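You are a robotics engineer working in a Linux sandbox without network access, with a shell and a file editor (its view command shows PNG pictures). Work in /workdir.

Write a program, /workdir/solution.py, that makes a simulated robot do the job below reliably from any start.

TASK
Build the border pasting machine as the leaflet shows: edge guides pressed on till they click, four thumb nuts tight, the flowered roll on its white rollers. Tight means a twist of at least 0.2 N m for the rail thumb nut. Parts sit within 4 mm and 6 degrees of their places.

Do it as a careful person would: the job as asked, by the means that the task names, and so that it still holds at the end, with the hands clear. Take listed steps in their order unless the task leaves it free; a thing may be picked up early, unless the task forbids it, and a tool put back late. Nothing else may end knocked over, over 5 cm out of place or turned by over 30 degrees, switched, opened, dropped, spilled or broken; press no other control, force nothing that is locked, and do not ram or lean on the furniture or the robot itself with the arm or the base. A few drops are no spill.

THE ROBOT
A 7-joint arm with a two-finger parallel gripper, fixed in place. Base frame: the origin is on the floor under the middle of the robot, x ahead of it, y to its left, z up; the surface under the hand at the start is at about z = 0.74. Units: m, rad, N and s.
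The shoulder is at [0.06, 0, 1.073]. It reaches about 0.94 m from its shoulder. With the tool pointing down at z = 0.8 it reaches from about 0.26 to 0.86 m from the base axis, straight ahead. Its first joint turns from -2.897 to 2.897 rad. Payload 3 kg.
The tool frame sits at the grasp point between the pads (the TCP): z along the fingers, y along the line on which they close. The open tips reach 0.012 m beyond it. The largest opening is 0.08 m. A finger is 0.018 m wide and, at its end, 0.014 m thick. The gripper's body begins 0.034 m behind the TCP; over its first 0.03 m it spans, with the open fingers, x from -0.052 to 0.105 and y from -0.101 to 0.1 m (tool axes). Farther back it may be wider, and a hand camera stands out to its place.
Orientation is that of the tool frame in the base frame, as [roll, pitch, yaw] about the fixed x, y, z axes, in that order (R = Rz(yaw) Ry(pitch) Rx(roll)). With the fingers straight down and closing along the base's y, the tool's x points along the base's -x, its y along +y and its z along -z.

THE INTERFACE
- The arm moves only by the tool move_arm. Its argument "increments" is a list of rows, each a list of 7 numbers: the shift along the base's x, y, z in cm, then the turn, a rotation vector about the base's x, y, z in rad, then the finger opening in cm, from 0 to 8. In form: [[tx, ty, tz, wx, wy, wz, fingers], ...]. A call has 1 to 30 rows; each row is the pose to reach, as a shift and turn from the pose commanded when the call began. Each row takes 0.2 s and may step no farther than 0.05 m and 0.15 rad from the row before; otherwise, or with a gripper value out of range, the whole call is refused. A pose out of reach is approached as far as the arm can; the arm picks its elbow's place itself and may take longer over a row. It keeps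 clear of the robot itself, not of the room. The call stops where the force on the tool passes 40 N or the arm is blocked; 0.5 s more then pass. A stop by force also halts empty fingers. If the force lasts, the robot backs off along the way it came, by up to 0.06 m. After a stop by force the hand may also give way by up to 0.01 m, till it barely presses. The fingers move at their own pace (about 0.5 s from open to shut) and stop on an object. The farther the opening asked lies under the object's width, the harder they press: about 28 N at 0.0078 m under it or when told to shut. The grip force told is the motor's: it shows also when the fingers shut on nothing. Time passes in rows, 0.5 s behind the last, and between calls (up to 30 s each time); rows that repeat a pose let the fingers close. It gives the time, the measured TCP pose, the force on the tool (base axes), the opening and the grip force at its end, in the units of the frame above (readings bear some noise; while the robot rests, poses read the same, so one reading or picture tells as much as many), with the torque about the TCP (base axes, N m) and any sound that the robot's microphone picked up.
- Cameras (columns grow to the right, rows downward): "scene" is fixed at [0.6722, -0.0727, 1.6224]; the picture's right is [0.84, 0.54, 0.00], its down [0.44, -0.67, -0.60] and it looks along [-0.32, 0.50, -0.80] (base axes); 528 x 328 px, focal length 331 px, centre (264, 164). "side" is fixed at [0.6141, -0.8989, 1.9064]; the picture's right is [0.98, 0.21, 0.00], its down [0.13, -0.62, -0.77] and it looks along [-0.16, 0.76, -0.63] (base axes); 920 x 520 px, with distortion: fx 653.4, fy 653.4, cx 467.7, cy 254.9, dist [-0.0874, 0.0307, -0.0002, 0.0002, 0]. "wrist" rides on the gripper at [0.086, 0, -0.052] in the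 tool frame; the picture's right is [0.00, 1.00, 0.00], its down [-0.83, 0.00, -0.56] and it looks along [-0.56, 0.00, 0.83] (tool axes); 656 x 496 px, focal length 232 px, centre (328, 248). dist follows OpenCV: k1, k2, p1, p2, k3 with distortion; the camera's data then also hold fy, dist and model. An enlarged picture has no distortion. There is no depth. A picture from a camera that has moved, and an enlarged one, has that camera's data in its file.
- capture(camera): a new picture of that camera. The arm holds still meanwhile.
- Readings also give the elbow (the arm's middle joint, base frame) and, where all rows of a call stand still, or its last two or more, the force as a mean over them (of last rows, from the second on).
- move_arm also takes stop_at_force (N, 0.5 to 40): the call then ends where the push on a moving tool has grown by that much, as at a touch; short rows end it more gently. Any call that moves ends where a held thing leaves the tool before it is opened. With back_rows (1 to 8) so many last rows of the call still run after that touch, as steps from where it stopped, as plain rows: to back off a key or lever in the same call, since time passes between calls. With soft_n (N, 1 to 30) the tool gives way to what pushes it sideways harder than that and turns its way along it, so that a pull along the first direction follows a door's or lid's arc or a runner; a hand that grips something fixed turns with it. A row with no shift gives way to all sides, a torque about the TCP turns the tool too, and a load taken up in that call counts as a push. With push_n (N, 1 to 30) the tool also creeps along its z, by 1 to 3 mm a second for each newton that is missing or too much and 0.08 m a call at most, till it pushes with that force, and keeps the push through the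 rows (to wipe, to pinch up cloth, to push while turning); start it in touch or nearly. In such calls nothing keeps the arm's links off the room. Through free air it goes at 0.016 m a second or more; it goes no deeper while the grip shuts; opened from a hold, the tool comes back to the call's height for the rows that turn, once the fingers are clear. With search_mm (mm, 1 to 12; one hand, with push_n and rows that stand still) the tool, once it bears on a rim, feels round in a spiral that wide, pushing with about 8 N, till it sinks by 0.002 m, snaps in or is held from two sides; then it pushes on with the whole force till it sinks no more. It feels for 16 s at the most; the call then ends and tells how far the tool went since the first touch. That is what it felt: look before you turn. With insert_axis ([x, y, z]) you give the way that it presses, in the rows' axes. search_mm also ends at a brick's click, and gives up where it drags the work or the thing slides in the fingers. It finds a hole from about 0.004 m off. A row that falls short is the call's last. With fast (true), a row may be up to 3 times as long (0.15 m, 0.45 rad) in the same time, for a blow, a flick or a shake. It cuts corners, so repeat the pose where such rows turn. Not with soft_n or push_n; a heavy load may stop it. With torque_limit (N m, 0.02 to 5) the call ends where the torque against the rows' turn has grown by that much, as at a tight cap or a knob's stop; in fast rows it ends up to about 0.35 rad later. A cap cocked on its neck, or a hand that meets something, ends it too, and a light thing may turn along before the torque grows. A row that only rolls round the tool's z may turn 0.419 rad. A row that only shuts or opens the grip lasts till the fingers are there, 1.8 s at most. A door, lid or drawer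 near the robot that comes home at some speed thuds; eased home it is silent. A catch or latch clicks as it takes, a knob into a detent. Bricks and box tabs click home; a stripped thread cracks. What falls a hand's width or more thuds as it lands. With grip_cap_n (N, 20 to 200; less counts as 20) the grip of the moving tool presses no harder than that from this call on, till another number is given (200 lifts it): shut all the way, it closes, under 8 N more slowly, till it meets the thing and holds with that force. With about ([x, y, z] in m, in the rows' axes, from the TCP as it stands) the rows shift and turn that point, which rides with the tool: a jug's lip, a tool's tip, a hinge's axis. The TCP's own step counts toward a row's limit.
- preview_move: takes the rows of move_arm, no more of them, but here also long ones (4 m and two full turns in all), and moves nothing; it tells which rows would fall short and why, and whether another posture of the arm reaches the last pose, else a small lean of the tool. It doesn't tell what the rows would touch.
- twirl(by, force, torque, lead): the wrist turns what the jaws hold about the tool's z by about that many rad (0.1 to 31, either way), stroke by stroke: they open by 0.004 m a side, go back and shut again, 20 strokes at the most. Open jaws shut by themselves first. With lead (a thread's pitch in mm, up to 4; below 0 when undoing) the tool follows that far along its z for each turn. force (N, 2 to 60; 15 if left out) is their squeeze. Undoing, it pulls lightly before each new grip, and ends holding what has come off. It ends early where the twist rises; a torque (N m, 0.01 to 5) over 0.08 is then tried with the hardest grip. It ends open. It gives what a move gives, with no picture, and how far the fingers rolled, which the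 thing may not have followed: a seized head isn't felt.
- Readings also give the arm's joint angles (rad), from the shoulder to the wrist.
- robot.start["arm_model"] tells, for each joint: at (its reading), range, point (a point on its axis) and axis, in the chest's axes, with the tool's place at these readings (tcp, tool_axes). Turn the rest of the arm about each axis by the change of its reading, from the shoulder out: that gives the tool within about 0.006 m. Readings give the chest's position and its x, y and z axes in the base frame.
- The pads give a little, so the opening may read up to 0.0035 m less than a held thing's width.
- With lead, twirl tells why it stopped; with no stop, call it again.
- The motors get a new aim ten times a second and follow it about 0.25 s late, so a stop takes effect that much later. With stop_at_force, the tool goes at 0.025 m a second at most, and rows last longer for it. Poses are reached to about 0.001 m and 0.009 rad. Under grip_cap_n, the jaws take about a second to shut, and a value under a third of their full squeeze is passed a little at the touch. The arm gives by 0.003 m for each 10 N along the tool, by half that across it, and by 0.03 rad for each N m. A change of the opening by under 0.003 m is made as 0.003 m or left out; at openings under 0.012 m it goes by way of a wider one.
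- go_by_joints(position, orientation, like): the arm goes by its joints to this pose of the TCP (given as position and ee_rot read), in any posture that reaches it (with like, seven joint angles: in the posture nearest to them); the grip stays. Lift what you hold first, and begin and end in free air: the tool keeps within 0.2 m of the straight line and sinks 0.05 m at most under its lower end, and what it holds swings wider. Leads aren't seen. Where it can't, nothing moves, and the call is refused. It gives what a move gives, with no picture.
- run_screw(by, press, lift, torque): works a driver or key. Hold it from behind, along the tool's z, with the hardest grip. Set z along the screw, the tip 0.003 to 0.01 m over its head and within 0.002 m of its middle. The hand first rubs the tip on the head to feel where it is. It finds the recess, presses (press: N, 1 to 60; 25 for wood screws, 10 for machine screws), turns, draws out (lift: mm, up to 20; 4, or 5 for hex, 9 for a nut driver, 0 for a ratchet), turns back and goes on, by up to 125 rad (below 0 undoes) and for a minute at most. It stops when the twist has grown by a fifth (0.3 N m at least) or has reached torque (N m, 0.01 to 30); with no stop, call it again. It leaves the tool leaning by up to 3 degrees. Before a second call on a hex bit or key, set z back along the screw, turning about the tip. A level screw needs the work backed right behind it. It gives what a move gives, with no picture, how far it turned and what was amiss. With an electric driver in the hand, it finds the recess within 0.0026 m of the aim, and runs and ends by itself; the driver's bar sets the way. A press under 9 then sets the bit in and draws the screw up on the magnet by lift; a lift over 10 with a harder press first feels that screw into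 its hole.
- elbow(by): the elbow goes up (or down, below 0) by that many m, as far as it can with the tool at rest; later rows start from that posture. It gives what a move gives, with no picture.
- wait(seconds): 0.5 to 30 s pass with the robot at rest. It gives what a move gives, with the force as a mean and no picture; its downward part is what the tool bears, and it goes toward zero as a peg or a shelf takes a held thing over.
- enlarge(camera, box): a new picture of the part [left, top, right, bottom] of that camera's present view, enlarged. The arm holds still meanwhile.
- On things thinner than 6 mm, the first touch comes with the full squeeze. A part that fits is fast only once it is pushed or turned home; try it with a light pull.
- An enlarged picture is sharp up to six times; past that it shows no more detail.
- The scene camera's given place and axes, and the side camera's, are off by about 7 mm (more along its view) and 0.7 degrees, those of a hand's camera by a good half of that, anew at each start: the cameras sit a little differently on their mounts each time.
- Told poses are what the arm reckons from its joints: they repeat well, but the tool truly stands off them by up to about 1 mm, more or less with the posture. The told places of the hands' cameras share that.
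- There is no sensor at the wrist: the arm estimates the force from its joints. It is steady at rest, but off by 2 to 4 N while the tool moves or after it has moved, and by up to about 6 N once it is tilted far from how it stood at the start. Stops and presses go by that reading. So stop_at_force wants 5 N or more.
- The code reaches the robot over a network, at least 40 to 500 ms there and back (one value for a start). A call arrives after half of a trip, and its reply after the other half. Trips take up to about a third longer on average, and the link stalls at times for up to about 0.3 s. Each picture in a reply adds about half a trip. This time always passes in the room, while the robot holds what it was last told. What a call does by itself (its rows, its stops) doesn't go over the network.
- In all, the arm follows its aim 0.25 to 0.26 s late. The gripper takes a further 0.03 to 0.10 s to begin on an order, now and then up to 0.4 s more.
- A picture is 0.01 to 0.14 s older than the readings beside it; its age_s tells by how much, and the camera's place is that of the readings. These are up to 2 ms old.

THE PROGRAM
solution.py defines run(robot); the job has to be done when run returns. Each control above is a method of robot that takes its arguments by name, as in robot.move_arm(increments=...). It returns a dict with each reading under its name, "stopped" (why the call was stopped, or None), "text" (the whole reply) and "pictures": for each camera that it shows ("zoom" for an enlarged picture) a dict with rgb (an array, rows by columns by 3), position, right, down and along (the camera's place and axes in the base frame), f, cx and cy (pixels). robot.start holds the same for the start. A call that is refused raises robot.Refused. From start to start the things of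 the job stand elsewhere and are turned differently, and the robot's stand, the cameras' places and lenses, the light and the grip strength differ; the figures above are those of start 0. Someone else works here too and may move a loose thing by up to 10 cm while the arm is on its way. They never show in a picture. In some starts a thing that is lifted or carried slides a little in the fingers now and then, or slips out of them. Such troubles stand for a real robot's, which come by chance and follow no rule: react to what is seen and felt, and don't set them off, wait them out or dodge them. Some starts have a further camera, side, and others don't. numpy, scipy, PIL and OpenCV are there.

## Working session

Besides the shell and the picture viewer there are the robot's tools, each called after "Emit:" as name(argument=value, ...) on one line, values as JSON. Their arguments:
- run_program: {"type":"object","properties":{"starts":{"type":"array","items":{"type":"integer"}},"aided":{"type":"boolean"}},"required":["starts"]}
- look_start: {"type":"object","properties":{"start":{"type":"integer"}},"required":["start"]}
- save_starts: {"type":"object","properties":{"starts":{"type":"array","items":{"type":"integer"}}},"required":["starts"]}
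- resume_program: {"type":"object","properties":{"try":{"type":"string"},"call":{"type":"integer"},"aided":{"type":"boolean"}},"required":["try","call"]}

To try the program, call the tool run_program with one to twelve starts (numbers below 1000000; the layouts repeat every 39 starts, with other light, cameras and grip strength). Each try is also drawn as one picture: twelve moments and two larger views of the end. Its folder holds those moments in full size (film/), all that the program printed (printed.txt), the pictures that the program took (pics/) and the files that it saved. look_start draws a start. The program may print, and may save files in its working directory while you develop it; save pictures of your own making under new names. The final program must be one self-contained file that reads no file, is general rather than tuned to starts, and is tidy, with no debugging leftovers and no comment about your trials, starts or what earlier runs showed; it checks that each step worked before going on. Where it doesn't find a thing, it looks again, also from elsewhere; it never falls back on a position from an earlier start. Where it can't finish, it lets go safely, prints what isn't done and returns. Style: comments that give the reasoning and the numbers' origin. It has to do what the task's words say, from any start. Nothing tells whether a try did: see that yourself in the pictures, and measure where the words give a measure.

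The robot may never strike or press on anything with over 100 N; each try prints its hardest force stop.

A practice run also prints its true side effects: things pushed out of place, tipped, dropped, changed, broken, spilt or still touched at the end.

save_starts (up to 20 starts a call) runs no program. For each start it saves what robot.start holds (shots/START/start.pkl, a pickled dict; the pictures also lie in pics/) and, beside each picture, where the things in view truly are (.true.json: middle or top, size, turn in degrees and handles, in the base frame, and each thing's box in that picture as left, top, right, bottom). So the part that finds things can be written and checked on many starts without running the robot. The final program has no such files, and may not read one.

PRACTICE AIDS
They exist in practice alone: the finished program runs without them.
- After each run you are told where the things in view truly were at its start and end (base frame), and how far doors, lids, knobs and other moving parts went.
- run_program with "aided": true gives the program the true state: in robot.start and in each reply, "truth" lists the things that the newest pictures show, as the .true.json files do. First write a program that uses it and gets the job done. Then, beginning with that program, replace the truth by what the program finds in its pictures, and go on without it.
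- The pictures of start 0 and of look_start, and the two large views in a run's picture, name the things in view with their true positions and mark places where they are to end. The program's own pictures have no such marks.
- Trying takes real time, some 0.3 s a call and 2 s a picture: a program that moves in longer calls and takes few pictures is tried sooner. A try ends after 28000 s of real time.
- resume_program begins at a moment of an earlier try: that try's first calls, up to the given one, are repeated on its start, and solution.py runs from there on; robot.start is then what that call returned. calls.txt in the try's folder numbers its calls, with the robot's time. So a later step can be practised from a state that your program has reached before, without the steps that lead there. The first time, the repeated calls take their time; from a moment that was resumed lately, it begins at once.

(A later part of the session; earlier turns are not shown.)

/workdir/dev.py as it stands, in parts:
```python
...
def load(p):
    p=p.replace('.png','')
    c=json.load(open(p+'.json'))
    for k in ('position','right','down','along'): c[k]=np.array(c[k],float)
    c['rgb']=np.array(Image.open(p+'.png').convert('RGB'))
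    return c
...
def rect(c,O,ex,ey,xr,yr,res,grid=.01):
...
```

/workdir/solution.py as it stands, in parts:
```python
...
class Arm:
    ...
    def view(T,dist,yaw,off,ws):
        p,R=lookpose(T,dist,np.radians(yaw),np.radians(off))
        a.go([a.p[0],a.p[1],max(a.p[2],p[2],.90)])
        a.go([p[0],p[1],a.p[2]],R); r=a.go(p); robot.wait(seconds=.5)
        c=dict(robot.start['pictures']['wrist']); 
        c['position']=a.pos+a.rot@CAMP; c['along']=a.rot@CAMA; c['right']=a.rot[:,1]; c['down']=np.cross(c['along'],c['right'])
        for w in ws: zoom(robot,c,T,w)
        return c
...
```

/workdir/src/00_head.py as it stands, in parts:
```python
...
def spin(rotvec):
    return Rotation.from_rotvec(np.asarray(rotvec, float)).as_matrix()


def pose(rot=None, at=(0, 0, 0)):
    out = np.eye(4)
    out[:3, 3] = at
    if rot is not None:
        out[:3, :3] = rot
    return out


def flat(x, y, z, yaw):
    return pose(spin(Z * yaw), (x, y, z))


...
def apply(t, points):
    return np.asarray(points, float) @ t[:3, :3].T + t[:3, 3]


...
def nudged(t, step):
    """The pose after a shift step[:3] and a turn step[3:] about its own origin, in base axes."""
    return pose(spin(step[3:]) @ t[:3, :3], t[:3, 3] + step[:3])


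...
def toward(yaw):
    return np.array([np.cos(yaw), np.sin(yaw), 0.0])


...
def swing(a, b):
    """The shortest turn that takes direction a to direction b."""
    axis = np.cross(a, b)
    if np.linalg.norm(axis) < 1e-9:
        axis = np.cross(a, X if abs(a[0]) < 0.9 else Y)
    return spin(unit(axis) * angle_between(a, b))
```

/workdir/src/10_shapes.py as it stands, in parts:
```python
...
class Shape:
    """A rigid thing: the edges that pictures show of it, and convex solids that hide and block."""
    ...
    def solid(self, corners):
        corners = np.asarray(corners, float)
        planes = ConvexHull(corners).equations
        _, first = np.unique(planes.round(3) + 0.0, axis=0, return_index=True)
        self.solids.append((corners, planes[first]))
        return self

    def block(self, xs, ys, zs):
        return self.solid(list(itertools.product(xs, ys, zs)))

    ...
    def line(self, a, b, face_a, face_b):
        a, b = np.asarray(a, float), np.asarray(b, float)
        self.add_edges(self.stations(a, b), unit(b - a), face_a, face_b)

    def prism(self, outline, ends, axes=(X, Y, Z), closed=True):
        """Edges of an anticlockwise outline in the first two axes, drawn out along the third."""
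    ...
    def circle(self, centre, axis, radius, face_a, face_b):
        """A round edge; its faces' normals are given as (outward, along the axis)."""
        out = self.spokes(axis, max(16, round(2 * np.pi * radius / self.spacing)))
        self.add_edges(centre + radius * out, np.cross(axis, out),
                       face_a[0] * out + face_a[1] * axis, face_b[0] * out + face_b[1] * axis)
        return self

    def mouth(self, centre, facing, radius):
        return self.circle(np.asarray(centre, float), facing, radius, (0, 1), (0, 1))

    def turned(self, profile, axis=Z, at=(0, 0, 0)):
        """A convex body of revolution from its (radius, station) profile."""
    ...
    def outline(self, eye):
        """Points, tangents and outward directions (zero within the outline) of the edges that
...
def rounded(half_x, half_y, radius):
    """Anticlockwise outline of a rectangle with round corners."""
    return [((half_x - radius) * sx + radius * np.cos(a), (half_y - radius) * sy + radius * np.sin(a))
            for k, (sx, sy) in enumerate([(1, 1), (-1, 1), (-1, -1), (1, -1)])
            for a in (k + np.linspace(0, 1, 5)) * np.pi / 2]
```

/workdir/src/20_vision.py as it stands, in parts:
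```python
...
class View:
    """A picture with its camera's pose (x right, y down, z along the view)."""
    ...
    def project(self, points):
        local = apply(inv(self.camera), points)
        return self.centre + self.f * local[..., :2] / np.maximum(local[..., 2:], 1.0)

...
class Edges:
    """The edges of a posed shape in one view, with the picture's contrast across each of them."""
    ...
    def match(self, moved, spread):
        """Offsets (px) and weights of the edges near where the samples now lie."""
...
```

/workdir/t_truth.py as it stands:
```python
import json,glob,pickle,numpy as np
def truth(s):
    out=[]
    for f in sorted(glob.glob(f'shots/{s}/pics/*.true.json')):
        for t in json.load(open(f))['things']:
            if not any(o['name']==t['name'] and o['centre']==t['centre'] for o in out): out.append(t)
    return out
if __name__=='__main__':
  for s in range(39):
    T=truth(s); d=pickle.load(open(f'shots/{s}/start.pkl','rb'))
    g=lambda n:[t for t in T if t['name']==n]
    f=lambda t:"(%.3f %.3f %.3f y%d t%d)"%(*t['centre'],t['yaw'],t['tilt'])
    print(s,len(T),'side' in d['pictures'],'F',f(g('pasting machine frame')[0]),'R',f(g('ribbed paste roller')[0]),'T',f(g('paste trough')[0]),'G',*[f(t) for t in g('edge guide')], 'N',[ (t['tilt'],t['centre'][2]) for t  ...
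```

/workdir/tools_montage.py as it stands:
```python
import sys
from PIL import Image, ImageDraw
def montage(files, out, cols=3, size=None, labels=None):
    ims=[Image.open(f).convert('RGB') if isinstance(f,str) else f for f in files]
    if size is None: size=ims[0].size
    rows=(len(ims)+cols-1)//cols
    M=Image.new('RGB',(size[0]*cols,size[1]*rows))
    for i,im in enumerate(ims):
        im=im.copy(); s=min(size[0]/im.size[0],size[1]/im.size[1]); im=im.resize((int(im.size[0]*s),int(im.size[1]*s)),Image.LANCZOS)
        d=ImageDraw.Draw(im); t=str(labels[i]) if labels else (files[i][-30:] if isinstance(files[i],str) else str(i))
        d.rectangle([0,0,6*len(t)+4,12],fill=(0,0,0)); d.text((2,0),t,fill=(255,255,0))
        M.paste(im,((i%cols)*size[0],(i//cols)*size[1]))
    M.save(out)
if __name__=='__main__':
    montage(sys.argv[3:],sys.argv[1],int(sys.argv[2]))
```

```bash
cd /workdir && cat > src/15_kit.py <<'EOF'


# ---------------------------------------------------------------- the kit
# All sizes were measured on the parts, in close pictures from several sides.

WALL_IN, WALL_OUT, WALL_TOP, HALF_LENGTH, FLOOR = 65.0, 75.0, 74.0, 128.0, 10.0
SLOTS = [(-88.0, 9.0, 45.5), (-46.0, 9.0, 45.5), (23.0, 9.0, 58.5),  # middle, width, bottom
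         (50.0, 9.0, 38.5), (75.5, 5.0, 45.0)]
BAR_X, BAR_TOP, PEG_Y, PEG_TOP = -17.0, 46.0, 53.0, 56.0
STUD_X, STUD_Y, STUD_TOP = 116.0, 70.0, 99.0
RIBS, RIB_TOP, CHAMFER = [(-5.0, -1.0), (105.0, 110.0)], 18.0, 2.3
BOARD_TOP = 8.0


def frame_shape():
    """Origin on the bench under its middle, x toward the trough's end."""
    shape = Shape(3.0)
    comb = [(HALF_LENGTH, FLOOR), (HALF_LENGTH, WALL_TOP)]
    for x, width, bottom in reversed(SLOTS):
        near, far = x + width / 2, x - width / 2
        comb += [(near + CHAMFER, WALL_TOP), (near, WALL_TOP - CHAMFER), (near, bottom),
                 (far, bottom), (far, WALL_TOP - CHAMFER), (far - CHAMFER, WALL_TOP)]
    comb += [(-HALF_LENGTH, WALL_TOP), (-HALF_LENGTH, FLOOR)]
    teeth = [-HALF_LENGTH, *[x + s * w / 2 for x, w, _ in SLOTS for s in (-1, 1)], HALF_LENGTH]
    for side in (-1, 1):
        ys = sorted([side * WALL_IN, side * WALL_OUT])
        shape.prism(comb, ys, (X, Z, Y), closed=False)
        for a, b in zip(teeth[::2], teeth[1::2]):
            shape.solid([(x, y, z) for y in ys for x, z in [
                (a, FLOOR), (b, FLOOR), (a, WALL_TOP - CHAMFER), (b, WALL_TOP - CHAMFER),
                (a + CHAMFER, WALL_TOP), (b - CHAMFER, WALL_TOP)]])
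        for x, width, bottom in SLOTS:
            shape.block((x - width / 2 - 1, x + width / 2 + 1), ys, (FLOOR, bottom))
        shape.turned([(3, BAR_TOP), (3, PEG_TOP - 0.7), (2.3, PEG_TOP)], Z, (BAR_X, side * PEG_Y, 0))
        for end in (-1, 1):
            shape.turned([(3, WALL_TOP), (3, STUD_TOP - 1.2), (2, STUD_TOP)], Z,
                         (end * STUD_X, side * STUD_Y, 0))
    inside = (-WALL_IN, WALL_IN)
    shape.block((-HALF_LENGTH, HALF_LENGTH), (-80, 80), (0, FLOOR))
    shape.block((BAR_X - 10, BAR_X + 10), inside, (BAR_TOP - 8, BAR_TOP))
    for side in (-1, 1):
        for x, z in ((BAR_X + 10 * side, BAR_TOP), (HALF_LENGTH * side, FLOOR)):
            shape.line((x, -WALL_IN, z), (x, WALL_IN, z), Z, X * side)
    for xs in RIBS:
        shape.block(xs, inside, (FLOOR, RIB_TOP))
    return shape


def barrel(radius, half, chamfer=1.0):
    return [(radius - chamfer, -half), (radius, chamfer - half),
            (radius, half - chamfer), (radius - chamfer, half)]


def roller_shape(radius, half, collar=None):
    shape = Shape(1.5).turned(barrel(radius, half), X).turned(barrel(4, 76, 0.7), X)
    return shape.turned(barrel(6, collar), X) if collar else shape


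def roll_shape():
    shape = Shape().turned([(25, -45), (25, 45)], X)
    return shape.mouth(45 * X, X, 8.5).mouth(-45 * X, -X, 8.5)


def wiper_shape():
    shape = Shape(1.5).box((-76.5, 76.5), (-2, 2), (-13, 13))
    return shape.box((76.5, 79.5), (-5, 5), (-13, 13)).box((-79.5, -76.5), (-5, 5), (-13, 13))


def rail_shape():
    shape = Shape(1.0).box((-HALF_LENGTH, HALF_LENGTH), (-8, 8), (-4, 4))
    for x, up in itertools.product((-STUD_X, STUD_X), (-1, 1)):
        shape.mouth((x, 0, 4 * up), Z * up, 4.0)
    return shape


def trough_shape():
    """x along its long side, z toward its open top."""
    shape = Shape().prism(rounded(63, 51, 7), (-12.5, 12.5))
    inner = rounded(60, 48, 4)
    for a, b in zip(inner, inner[1:] + inner[:1]):
        shape.line((*a, 12.5), (*b, 12.5), Z, Z)
    shape.block((-60, 60), (-48, 48), (-12.5, -9.5))
    for side in (-1, 1):
        shape.block((-57, 57), (48 * side, 51 * side), (-12.5, 12.5))
        shape.block((60 * side, 63 * side), (-45, 45), (-12.5, 12.5))
    return shape


def guide_shape():
    """z from the end with the hole to the shut, chamfered end; a groove runs round it."""
    shape = Shape(0.6).turned([(7.5, -14), (7.5, -3)])
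    return shape.turned([(5.5, -3), (7.5, -1), (7.5, 12), (5.5, 14)]).mouth(-14 * Z, -Z, 3.2)


def nut_shape():
    """z from the hub, which goes down, to the top of the fluted head."""
    shape = Shape(0.6).turned([(7, -7), (7, -3)]).turned([(12.75, -3), (12.75, 7)])
    return shape.mouth(7 * Z, Z, 3.1).mouth(-7 * Z, -Z, 3.1)
EOF
cat > src/18_colour.py <<'EOF'


# ---------------------------------------------------------------- colours

BENCH_RGB = np.array([112.0, 128.0, 122.0])  # the bench's paint; pictures are balanced to it


def ramp(value, none, full):
    return np.clip((value - none) / (full - none), 0, 1)


def colour_likeness(rgb, colour):
    """How much each pixel looks like a colour (0..1). Ratios to green don't depend on the light;
    each ramp runs from a value of the surroundings to one of the thing itself."""
    r, g, b = (rgb[..., i] + 4 for i in range(3))  # the 4 keeps dark grain out of the ratios
    red, blue = r / g, b / g
    warm = ramp(red, 1.0, 1.08) * ramp(red, 1.75, 1.5)
    if colour == 'green':
        return ramp(red, 0.8, 0.68) * ramp(blue, 0.97, 0.9)
    if colour == 'red':
        return ramp(red, 1.7, 2.2)
    if colour == 'blue':
        return ramp(blue, 1.2, 1.4) * ramp(red, 0.85, 0.7)
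    if colour == 'yellow':
        return warm * ramp(blue, 0.56, 0.4)
    if colour == 'brass':
        return warm * ramp(blue, 0.66, 0.45)
    if colour == 'tan':
        return warm * ramp(blue, 0.85, 0.78)
    if colour == 'black':
        return ramp(g, 75, 50) * ramp(blue, 0.75, 0.9) * ramp(red, 0.55, 0.7) * ramp(red, 1.4, 1.2)
    if colour == 'bench':
        return (ramp(red, 0.68, 0.76) * ramp(red, 1.0, 0.94) * ramp(blue, 1.15, 1.06)
                * ramp(blue, 0.8, 0.87) * ramp(g, 35, 50))
    if colour == 'cream':
        return ramp(g, 110, 150) * ramp(red, 0.92, 0.97) * ramp(blue, 0.74, 0.8)
    return ramp(g, 100, 145) * ramp(red, 0.88, 0.94) * ramp(red, 1.15, 1.08) * ramp(blue, 0.8, 0.88)
EOF
cat > build.py <<'EOF'
import glob,sys
src=''.join(open(f).read() for f in sorted(glob.glob('/workdir/src/*.py')))
open('/workdir/core.py','w').write(src)
extra=''.join('\n\n'+open(f).read() for f in sys.argv[1:])
open('/workdir/solution.py','w').write(src+extra)
EOF
cat > dbg.py <<'EOF'
def overlay(view, items, crop=False):
    im=np.clip(view.rgb,0,255).astype(np.uint8).copy(); pts=[]
    for shape,where,*rest in items:
        e=Edges(view,shape,'white',where,1.0,rest[0] if rest else ())
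        if not e.count: continue
        pts.append(e.pixels)
        for p,r in zip(e.pixels,e.rim):
            cv2.circle(im,(int((p[0]-.5)*16),int((p[1]-.5)*16)),14,(255,0,255) if r else (0,255,255),-1,cv2.LINE_AA,4)
    if crop and pts:
        pts=np.vstack(pts); a=np.maximum(pts.min(0)-30,0).astype(int); b=(pts.max(0)+30).astype(int); im=im[a[1]:b[1],a[0]:b[0]]
    return im
EOF
python3 build.py; cat > t_fit.py <<'EOF'
from core import *
import core,dev,time
exec(open('dbg.py').read())
from PIL import Image
from tools_montage import montage
x=np.load('he0.npy'); mount=pose(spin(x[3:]),x[:3]*1000)
V=lambda r,n,k='zoom':View(dev.load('runs/%s_start0/pics/%03d_%s'%(r,n,k)),mount,BENCH_RGB/[95,113,112]*113/128)
if __name__=='__main__':
    ims=[]
    lying=lambda x,y,z,yaw:flat(x,y,z,(yaw+90)*DEG)
    def go(name,shape,col,T,vs,**k):
        t=time.time(); T2,q=fit(shape,col,T,vs,**k); print(name,T2[:3,3].round(1),Rotation.from_matrix(T2[:3,:3]).as_euler('xyz',degrees=True).round(2),round(q,2),round(time.time()-t,2))
        for v in vs[:2]: ims.append(Image.fromarray(overlay(v,[(shape,T2)],True)))
        return T2
    F=frame_shape()
    for n in (7,14,22,30):
        go('frame',F,'green',flat(296,469,740,-154*DEG),[V('005',n)],reach=6)
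    B=[V('005',38),V('005',45)]
    go('idler',roller_shape(8,63),'white',lying(71,657,762,-48),B)
    go('press',roller_shape(10,63),'black',lying(39,692,764,-48),B)
    go('paste',roller_shape(21,56,63),'red',lying(1,736,776,-48),B)
    go('wiper',wiper_shape(),'yellow',lying(134,586,764,-48),B)
    go('rail',rail_shape(),'white',flat(462,230,760,-42*DEG),[V('005',73),V('006',46)])
    go('trough',trough_shape(),'white',flat(628,282,760,13*DEG),[V('005',87),V('005',94)])
    go('nut',nut_shape(),'brass',flat(449,156,755,0),[V('005',80),V('006',52)])
    go('guide',guide_shape(),'blue',pose(swing(Z,toward(175*DEG)),(250,658,755)),[V('005',52),V('005',59),V('005',66)])
    montage(ims,'v/l1.png',5,size=(400,330))
EOF
python3 t_fit.py
```

```text
frame [293.6 470.8 740.1] [ 3.0000e-02  1.2000e-01 -1.5508e+02] 0.79 0.09
frame [293.4 471.2 740. ] [-1.1000e-01  1.5000e-01 -1.5517e+02] 0.77 0.09
frame [293.5 470.9 740. ] [ 3.000e-02 -3.000e-02 -1.551e+02] 0.83 0.08
frame [293.8 470.5 739.7] [ 6.0000e-02  5.0000e-02 -1.5508e+02] 0.77 0.08
idler [ 72.6 656.9 761.5] [ 1.07  0.16 41.81] 0.9 0.02
press [ 40.4 692.6 763.4] [-8.800e-01 -3.000e-02  4.171e+01] 0.88 0.03
paste [  2.8 734.9 776.9] [ 9.93  0.05 42.05] 0.66 0.03
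wiper [134.9 586.6 763.5] [ 0.2  -0.09 41.72] 0.92 0.04
rail [463.2 230.3 758.4] [ -3.9  -0.1 -41.4] 0.9 0.04
trough [629.7 282.5 759.8] [ 0.04  0.18 12.77] 0.69 0.05
nut [449.8 156.  755. ] [-0.17  0.19  1.01] 0.78 0.03
guide [251.  657.7 755.4] [-98.79 -84.14  93.94] 0.92 0.05
```

View /workdir/v/l1.png

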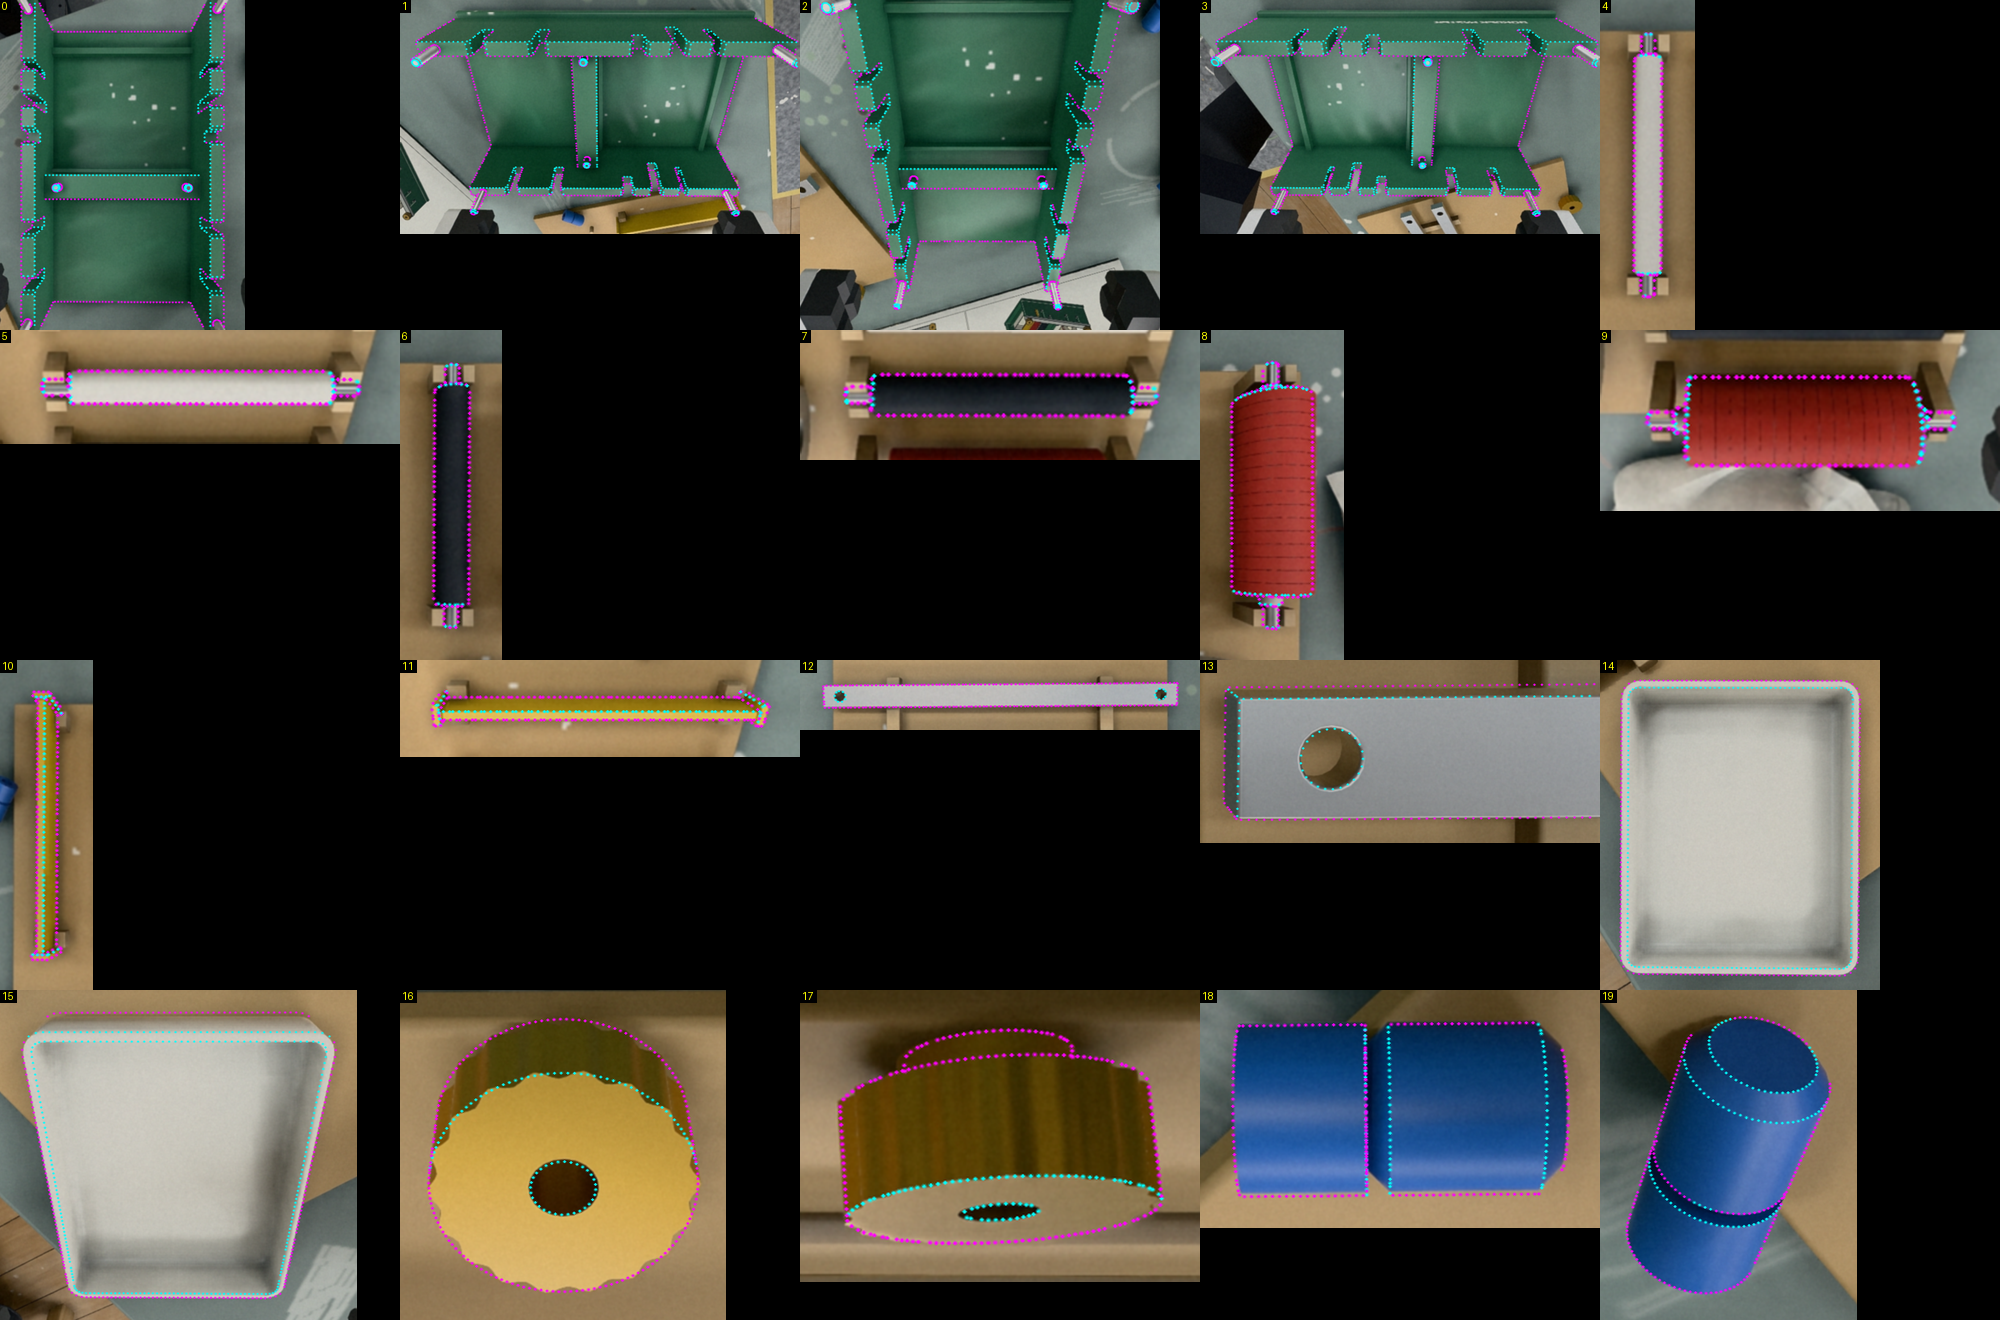

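```bash
cd /workdir && cat > t_geom.py <<'EOF'
from t_fit import *
from scipy.spatial import cKDTree
def refine(name,make,p0,col,groups,rounds=3,weak=.3):
    """groups: list of (pose, views)"""
    keys=list(p0); p=np.array([p0[k] for k in keys],float); groups=[list(g) for g in groups]
    for it in range(rounds):
        sh=make(**dict(zip(keys,p))); obs=[]
        for gi,g in enumerate(groups):
            g[0],q=fit(sh,col,g[0],g[1],reach=3 if it==0 else 1)
            for v in g[1]:
                e=Edges(v,sh,col,g[0],1.2,()); 
                if not e.count: continue
                o,w,_=e.match(np.zeros(e.count),.6 if it<2 else .3); k=w>.4
                obs.append((gi,v,(e.pixels+o[:,None]*e.across)[k],apply(inv(g[0]),e.world[k]),e.scale[k],e.across[k]))
        def res(x):
            s=make(**dict(zip(keys,x[:len(p)]))); out=[]
            for gi,v,px,loc,sc,ac in obs:
                T=nudged(groups[gi][0],x[len(p)+6*gi:][:6]*[1,1,1,.01,.01,.01])
                P,t,_=s.outline(apply(inv(T),v.eye)); _,i=cKDTree(P).query(loc)
                P=P[i]+t[i]*((loc-P[i])*t[i]).sum(1)[:,None]
                out.append(((v.project(apply(T,P))-px)*ac).sum(1))
            return np.r_[np.concatenate(out),(x[:len(p)]-[p0[k] for k in keys])*weak,x[len(p):]*.05]
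        x0=np.r_[p,np.zeros(6*len(groups))]
        def jac(x):
            return np.column_stack([(res(x+d)-res(x-d))/.04 for d in np.eye(len(x))*.02])
        s=least_squares(res,x0,jac,loss='cauchy',f_scale=.5,max_nfev=6); p=s.x[:len(p)]
    print(name,dict(zip(keys,p.round(2).tolist())),'rms',np.median(abs(s.fun)).round(2))
    return make(**dict(zip(keys,p))),groups
if __name__=='__main__':
    def frame(**k):
        core.WALL_IN,core.WALL_OUT,core.WALL_TOP=k['wi'],k['wo'],k['wt']
        core.SLOTS=[(k['x%d'%i],k['w'] if i<4 else k['w4'],k['b%d'%i]) for i in range(5)]
        core.BAR_X,core.BAR_TOP,core.PEG_Y,core.PEG_TOP=k['bx'],k['bt'],k['py'],k['pt']
        core.STUD_X,core.STUD_Y,core.STUD_TOP,core.CHAMFER=k['sx'],k['sy'],k['st'],k['ch']
        return frame_shape()
    p=dict(wi=65,wo=75,wt=74,w=9,w4=5,bx=-17,bt=46,py=53,pt=56,sx=116,sy=70,st=99,ch=2.3)
    for i,(x_,w_,b_) in enumerate(SLOTS): p['x%d'%i]=x_; p['b%d'%i]=b_
    T=flat(293.5,470.9,740,-155.1*DEG)
    refine('frame',frame,p,'green',[(T,[V('005',n)]) for n in (7,14,22,30)]+[(T,[V('005',n,'wrist')]) for n in (6,13,21,29)],rounds=2)
    lying=lambda x,y,z,yaw:flat(x,y,z,(yaw+90)*DEG)
    B=[V('005',38),V('005',45)]
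    rs=lambda r,h,c,ar,ah:Shape(1.5).turned(barrel(r,h,c),X).turned(barrel(ar,ah,.7),X)
    refine('idler',rs,dict(r=8,h=63,c=1,ar=4,ah=76),'white',[(lying(102,622,762,-48),B+[V('006',28),V('006',22)]),(lying(71,657,762,-48),B)])
    refine('press',rs,dict(r=10,h=63,c=1,ar=4,ah=76),'black',[(lying(39,692,764,-48),B+[V('006',34)])])
    refine('paste',lambda r,h,c,ch,cr:Shape(1.5).turned(barrel(r,h,c),X).turned(barrel(4,76,.7),X).turned(barrel(cr,ch),X),dict(r=21,h=56,c=1,ch=63,cr=6),'red',[(lying(1,736,776,-48),B+[V('006',40)])])
    refine('wiper',lambda t,a,b,w,h:Shape(1.5).box((-a,a),(-t,t),(-h,h)).box((a,b),(-w,w),(-h,h)).box((-b,-a),(-w,w),(-h,h)),dict(t=2,a=76.5,b=79.5,w=5,h=13),'yellow',[(lying(134,586,764,-48),B+[V('006',16),V('006',22)])])
    refine('guide',lambda r,g,g2,c,rt,h,l:Shape(0.6).turned([(r,-l),(r,g)]).turned([(5.5,g),(r,g2),(r,c),(rt,l)]).mouth(-l*Z,-Z,h),dict(r=7.5,g=-3,g2=-1,c=12,rt=5.5,h=3.2,l=14),'blue',[(pose(swing(Z,toward(175*DEG)),(250,658,755)),[V('005',52),V('005',59),V('005',66)])])
    refine('nut',lambda r,h,hr,m,t:Shape(0.6).turned([(hr,-7),(hr,h)]).turned([(r,h),(r,t)]).mouth(t*Z,Z,m),dict(r=12.75,h=-3,hr=7,m=3.1,t=7),'brass',[(flat(449,156,755,0),[V('005',80),V('006',52),V('005',73)])])
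    def rail(w,hx,hr):
        s=Shape(1.0).box((-128,128),(-w,w),(-4,4))
        for x in (-hx,hx): s.mouth((x,0,4),Z,hr)
        return s
    refine('rail',rail,dict(w=8,hx=116,hr=4),'white',[(flat(462,230,760,-42*DEG),[V('005',73)]),(flat(462,230,760,-42*DEG),[V('006',46)]),(flat(491,262,760,-42*DEG),[V('005',73)])])
    c=dev.fix(dev.load('runs/005_start0/pics/094_zoom'),x); Image.fromarray(c['rgb'][:200,100:400]).resize((1200,800),Image.LANCZOS).save('v/l1.png')
EOF
python3 t_geom.py
```

```text
frame {'wi': 65.16, 'wo': 74.97, 'wt': 75.07, 'w': 8.86, 'w4': 4.89, 'bx': -16.03, 'bt': 47.99, 'py': 53.13, 'pt': 58.05, 'sx': 116.22, 'sy': 70.09, 'st': 99.21, 'ch': 2.03, 'x0': -88.1, 'b0': 46.17, 'x1': -45.99, 'b1': 45.98, 'x2': 23.52, 'b2': 59.05, 'x3': 50.07, 'b3': 39.01, 'x4': 76.11, 'b4': 44.94} rms 0.23
idler {'r': 8.03, 'h': 62.57, 'c': 0.01, 'ar': 3.61, 'ah': 75.73} rms 0.28
press {'r': 9.98, 'h': 63.12, 'c': 0.95, 'ar': 4.04, 'ah': 76.02} rms 0.14
paste {'r': 21.94, 'h': 56.1, 'c': 1.02, 'ch': 63.11, 'cr': 5.82} rms 0.25
wiper {'t': 1.82, 'a': 76.28, 'b': 79.26, 'w': 4.87, 'h': 12.84} rms 0.2
guide {'r': 7.46, 'g': -2.91, 'g2': -1.02, 'c': 11.96, 'rt': 5.46, 'h': 3.41, 'l': 13.96} rms 0.24
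nut {'r': 12.76, 'h': -3.1, 'hr': 7.68, 'm': 3.31, 't': 6.87} rms 0.72
rail {'w': 7.9, 'hx': 116.36, 'hr': 3.98} rms 0.19
```

View /workdir/v/l1.png

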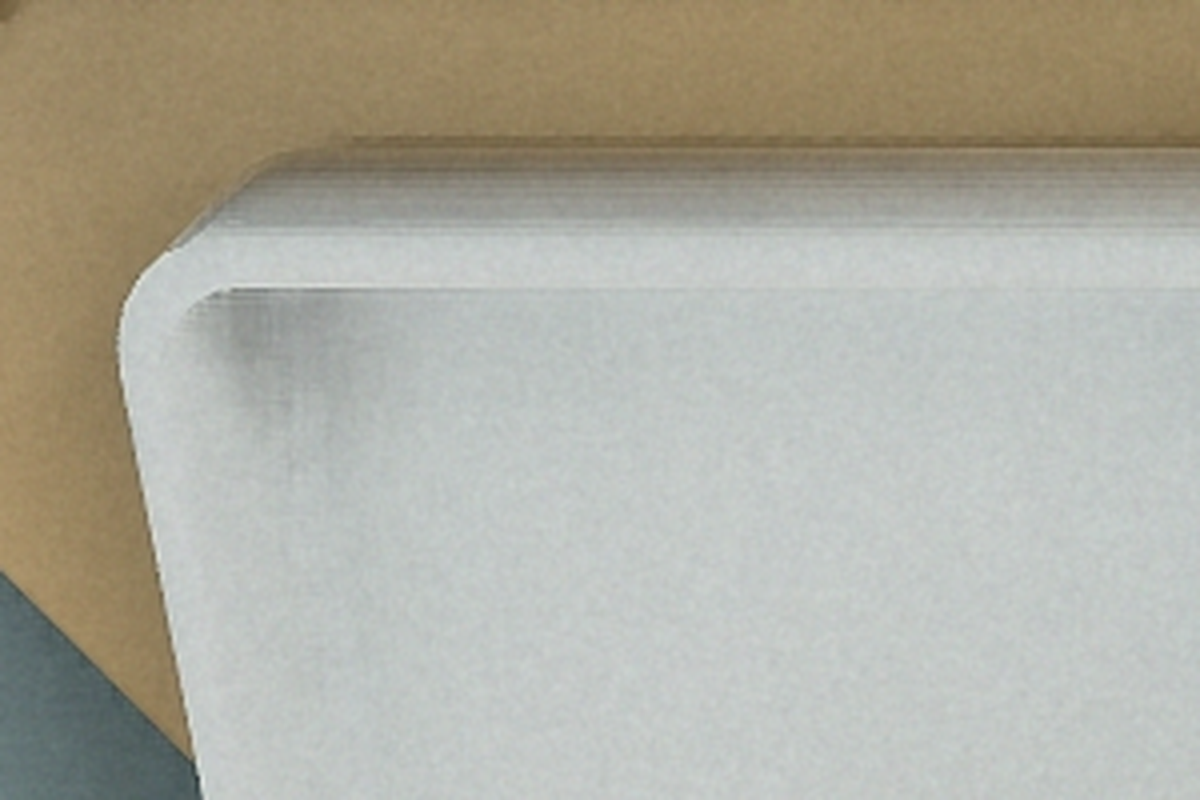

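```bash
cd /workdir && python3 - <<'EOF'
from dev import *
from t_truth import truth
from tools_montage import montage
ims=[]
for s in range(39):
    T=truth(s); c=load(f'shots/{s}/pics/000_scene')
    g=lambda n:[t for t in T if t['name']==n]
    r=lambda n:[round(float(np.hypot(t['centre'][0]-.06,t['centre'][1])),2) for t in g(n)]
    R=g('ribbed paste roller')[0]; y=np.radians(R['yaw']); ex=np.array([np.cos(y),np.sin(y),0]); ey=np.cross([0,0,1],ex)
    rel=lambda t:tuple((np.array([(np.array(t['centre'])-R['centre'])@ex,(np.array(t['centre'])-R['centre'])@ey])*1000).round().astype(int).tolist())
    print(s,'F',r('pasting machine frame'),'roll',r('flowered border roll'),'paste',r('ribbed paste roller'),'T',r('paste trough'),'G',r('edge guide'),'N',r('rail thumb nut'),'rail',r('keeper rail'), [rel(t) for t in g('wiper bar')+g('flowered border roll')+g('keeper rail')[:1]+g('edge guide')])
    a=np.array(R['centre']); b=np.array(g('keeper rail')[0]['centre']); ex=(b-a); ex[2]=0; ex/=np.linalg.norm(ex); ey=np.cross([0,0,1],ex); O=(a+b)/2; O[2]=.748
    ims.append(rect(c,O,ex,ey,(-.56,.56),(-.2,.42),.0023,0))
montage(ims[12:],'v/l1.png',4,labels=range(12,39))
EOF
```

```text
0 F [0.53] roll [0.81] paste [0.74] T [0.63] G [0.68, 0.55] N [0.65, 0.41, 0.42, 0.46] rail [0.46, 0.5] [(200, -2), (38, 144), (685, 4), (225, 133), (236, -22)]
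1 F [0.72] roll [0.82] paste [0.71] T [0.85] G [0.66, 0.82] N [0.58, 0.55, 0.65, 0.78] rail [0.69, 0.73] [(199, 0), (37, 145), (681, -6), (226, 28), (-33, 113)]
2 F [0.68] roll [0.84] paste [0.75] T [0.75] G [0.79, 0.78] N [0.72, 0.7, 0.53, 0.51] rail [0.58, 0.62] [(223, -18), (39, 144), (677, -34), (151, 140), (217, 160)]
3 F [0.64] roll [0.84] paste [0.74] T [0.79] G [0.84, 0.79] N [0.51, 0.56, 0.68, 0.69] rail [0.62, 0.66] [(200, 0), (38, 144), (714, 1), (93, 174), (145, 148)]
4 F [0.54] roll [0.72] paste [0.63] T [0.67] G [0.75, 0.63] N [0.63, 0.57, 0.62, 0.48] rail [0.52, 0.56] [(200, 0), (38, 145), (661, -2), (128, 222), (228, 135)]
5 F [0.61] roll [0.77] paste [0.7] T [0.65] G [0.7, 0.71] N [0.42, 0.62, 0.42, 0.52] rail [0.49, 0.53] [(200, -1), (38, 145), (684, 20), (169, 148), (207, 185)]
6 F [0.54] roll [0.8] paste [0.7] T [0.65] G [0.7, 0.78] N [0.52, 0.65, 0.57, 0.7] rail [0.53, 0.57] [(200, 0), (38, 145), (672, -25), (237, 137), (-45, 65)]
7 F [0.63] roll [0.83] paste [0.75] T [0.77] G [0.86, 0.77] N [0.69, 0.74, 0.55, 0.54] rail [0.6, 0.64] [(200, 1), (37, 146), (686, 68), (114, 235), (172, 161)]
8 F [0.51] roll [0.72] paste [0.64] T [0.7] G [0.68, 0.65] N [0.67, 0.4, 0.47, 0.55] rail [0.5, 0.54] [(242, 49), (38, 145), (692, -10), (284, 206), (184, 146)]
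9 F [0.6] roll [0.78] paste [0.68] T [0.76] G [0.82, 0.5] N [0.44, 0.67, 0.61, 0.52] rail [0.55, 0.59] [(200, -2), (39, 144), (660, -29), (-13, 161), (245, -62)]
10 F [0.62] roll [0.79] paste [0.68] T [0.83] G [0.82, 0.8] N [0.7, 0.53, 0.72, 0.58] rail [0.64, 0.67] [(200, 1), (38, 145), (698, 7), (102, 207), (218, 225)]
11 F [0.56] roll [0.75] paste [0.64] T [0.79] G [0.67, 0.76] N [0.48, 0.73, 0.66, 0.72] rail [0.59, 0.63] [(200, 0), (38, 146), (687, -30), (223, 132), (95, 188)]
12 F [0.55] roll [0.72] paste [0.62] T [0.65] G [0.6, 0.45] N [0.64, 0.51, 0.43, 0.43] rail [0.54, 0.57] [(200, 1), (37, 146), (692, -8), (223, 106), (253, -48)]
13 F [0.63] roll [0.85] paste [0.77] T [0.76] G [0.76, 0.79] N [0.49, 0.69, 0.66, 0.67] rail [0.57, 0.62] [(246, -40), (37, 145), (670, 52), (170, 126), (188, 179)]
14 F [0.72] roll [0.89] paste [0.78] T [0.86] G [0.76, 0.82] N [0.71, 0.73, 0.62, 0.58] rail [0.66, 0.7] [(200, 1), (37, 146), (683, -30), (232, 86), (98, 102)]
15 F [0.5] roll [0.72] paste [0.64] T [0.64] G [0.71, 0.7] N [0.39, 0.49, 0.62, 0.47] rail [0.49, 0.53] [(200, 0), (39, 146), (684, 55), (96, 178), (138, 195)]
16 F [0.48] roll [0.68] paste [0.59] T [0.63] G [0.63, 0.68] N [0.63, 0.41, 0.42, 0.58] rail [0.47, 0.5] [(200, -1), (38, 145), (680, -26), (189, 168), (168, 218)]
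17 F [0.67] roll [0.82] paste [0.72] T [0.76] G [0.64, 0.77] N [0.65, 0.69, 0.7, 0.51] rail [0.59, 0.64] [(200, -1), (38, 144), (715, 2), (234, 50), (170, 164)]
18 F [0.64] roll [0.86] paste [0.76] T [0.73] G [0.7, 0.83] N [0.47, 0.53, 0.77, 0.54] rail [0.58, 0.62] [(200, 0), (38, 145), (681, -27), (-15, -102), (178, 184)]
19 F [0.61] roll [0.75] paste [0.66] T [0.76] G [0.75, 0.81] N [0.53, 0.65, 0.73, 0.56] rail [0.6, 0.64] [(200, -1), (38, 144), (682, 16), (120, 182), (-21, 175)]
20 F [0.46] roll [0.69] paste [0.59] T [0.68] G [0.78, 0.66] N [0.55, 0.5, 0.54, 0.44] rail [0.56, 0.59] [(201, 0), (39, 145), (679, -10), (-44, 201), (216, 179)]
21 F [0.59] roll [0.76] paste [0.65] T [0.77] G [0.8, 0.83] N [0.52, 0.57, 0.44, 0.52] rail [0.6, 0.64] [(191, 17), (39, 145), (701, -41), (-24, 153), (95, 239)]
22 F [0.49] roll [0.71] paste [0.64] T [0.59] G [0.65, 0.75] N [0.58, 0.36, 0.38, 0.44] rail [0.44, 0.48] [(200, -1), (39, 145), (663, 2), (210, 180), (-12, 155)]
23 F [0.46] roll [0.7] paste [0.63] T [0.61] G [0.75, 0.67] N [0.61, 0.37, 0.44, 0.49] rail [0.47, 0.51] [(201, 164), (38, 145), (687, 67), (-13, 165), (129, 177)]
24 F [0.55] roll [0.76] paste [0.7] T [0.59] G [0.48, 0.78] N [0.62, 0.32, 0.55, 0.45] rail [0.46, 0.5] [(234, 152), (37, 145), (684, 98), (223, -61), (-17, 113)]
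25 F [0.56] roll [0.73] paste [0.64] T [0.78] G [0.5, 0.76] N [0.71, 0.71, 0.52, 0.66] rail [0.61, 0.65] [(211, 157), (39, 145), (699, 63), (272, -3), (118, 221)]
26 F [0.63] roll [0.78] paste [0.69] T [0.67] G [0.74, 0.78] N [0.49, 0.51, 0.73, 0.43] rail [0.54, 0.58] [(201, 1), (37, 146), (683, -30), (221, 186), (202, 216)]
27 F [0.5] roll [0.67] paste [0.57] T [0.62] G [0.68, 0.64] N [0.44, 0.67, 0.62, 0.55] rail [0.52, 0.55] [(199, 2), (37, 146), (687, -38), (87, 180), (187, 171)]
28 F [0.49] roll [0.74] paste [0.65] T [0.65] G [0.68, 0.81] N [0.52, 0.47, 0.53, 0.68] rail [0.53, 0.57] [(203, -32), (39, 145), (680, 15), (208, 171), (-51, 167)]
29 F [0.51] roll [0.69] paste [0.59] T [0.74] G [0.56, 0.48] N [0.47, 0.65, 0.72, 0.58] rail [0.56, 0.6] [(200, 2), (37, 146), (662, 18), (-53, -84), (31, -114)]
30 F [0.54] roll [0.77] paste [0.7] T [0.61] G [0.73, 0.63] N [0.4, 0.33, 0.52, 0.44] rail [0.42, 0.46] [(201, 1), (38, 146), (676, -11), (105, 160), (217, 108)]
31 F [0.52] roll [0.71] paste [0.62] T [0.7] G [0.78, 0.67] N [0.5, 0.43, 0.63, 0.58] rail [0.54, 0.58] [(200, -1), (39, 145), (705, 42), (-44, 177), (148, 160)]
32 F [0.58] roll [0.77] paste [0.68] T [0.75] G [0.79, 0.8] N [0.48, 0.46, 0.57, 0.49] rail [0.55, 0.59] [(204, 136), (37, 145), (677, 5), (110, 204), (153, 240)]
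33 F [0.65] roll [0.74] paste [0.64] T [0.79] G [0.47, 0.66] N [0.46, 0.68, 0.57, 0.61] rail [0.59, 0.63] [(201, 1), (38, 146), (699, 21), (228, -60), (126, 105)]
34 F [0.66] roll [0.84] paste [0.75] T [0.75] G [0.79, 0.81] N [0.73, 0.52, 0.78, 0.7] rail [0.6, 0.64] [(201, -1), (40, 145), (693, -15), (169, 152), (187, 183)]
35 F [0.52] roll [0.75] paste [0.66] T [0.66] G [0.82, 0.69] N [0.69, 0.46, 0.62, 0.47] rail [0.51, 0.55] [(227, 91), (38, 145), (674, -18), (-13, 190), (174, 155)]
36 F [0.43] roll [0.74] paste [0.67] T [0.6] G [0.5, 0.79] N [0.34, 0.58, 0.51, 0.4] rail [0.44, 0.48] [(199, 1), (37, 146), (684, -1), (234, -9), (-28, 143)]
37 F [0.5] roll [0.73] paste [0.65] T [0.62] G [0.73, 0.63] N [0.49, 0.39, 0.55, 0.33] rail [0.46, 0.49] [(200, -1), (38, 144), (686, 7), (142, 214), (228, 151)]
38 F [0.66] roll [0.85] paste [0.76] T [0.74] G [0.86, 0.86] N [0.52, 0.76, 0.69, 0.74] rail [0.61, 0.65] [(200, -1), (38, 144), (686, 21), (125, 209), (147, 222)]
```

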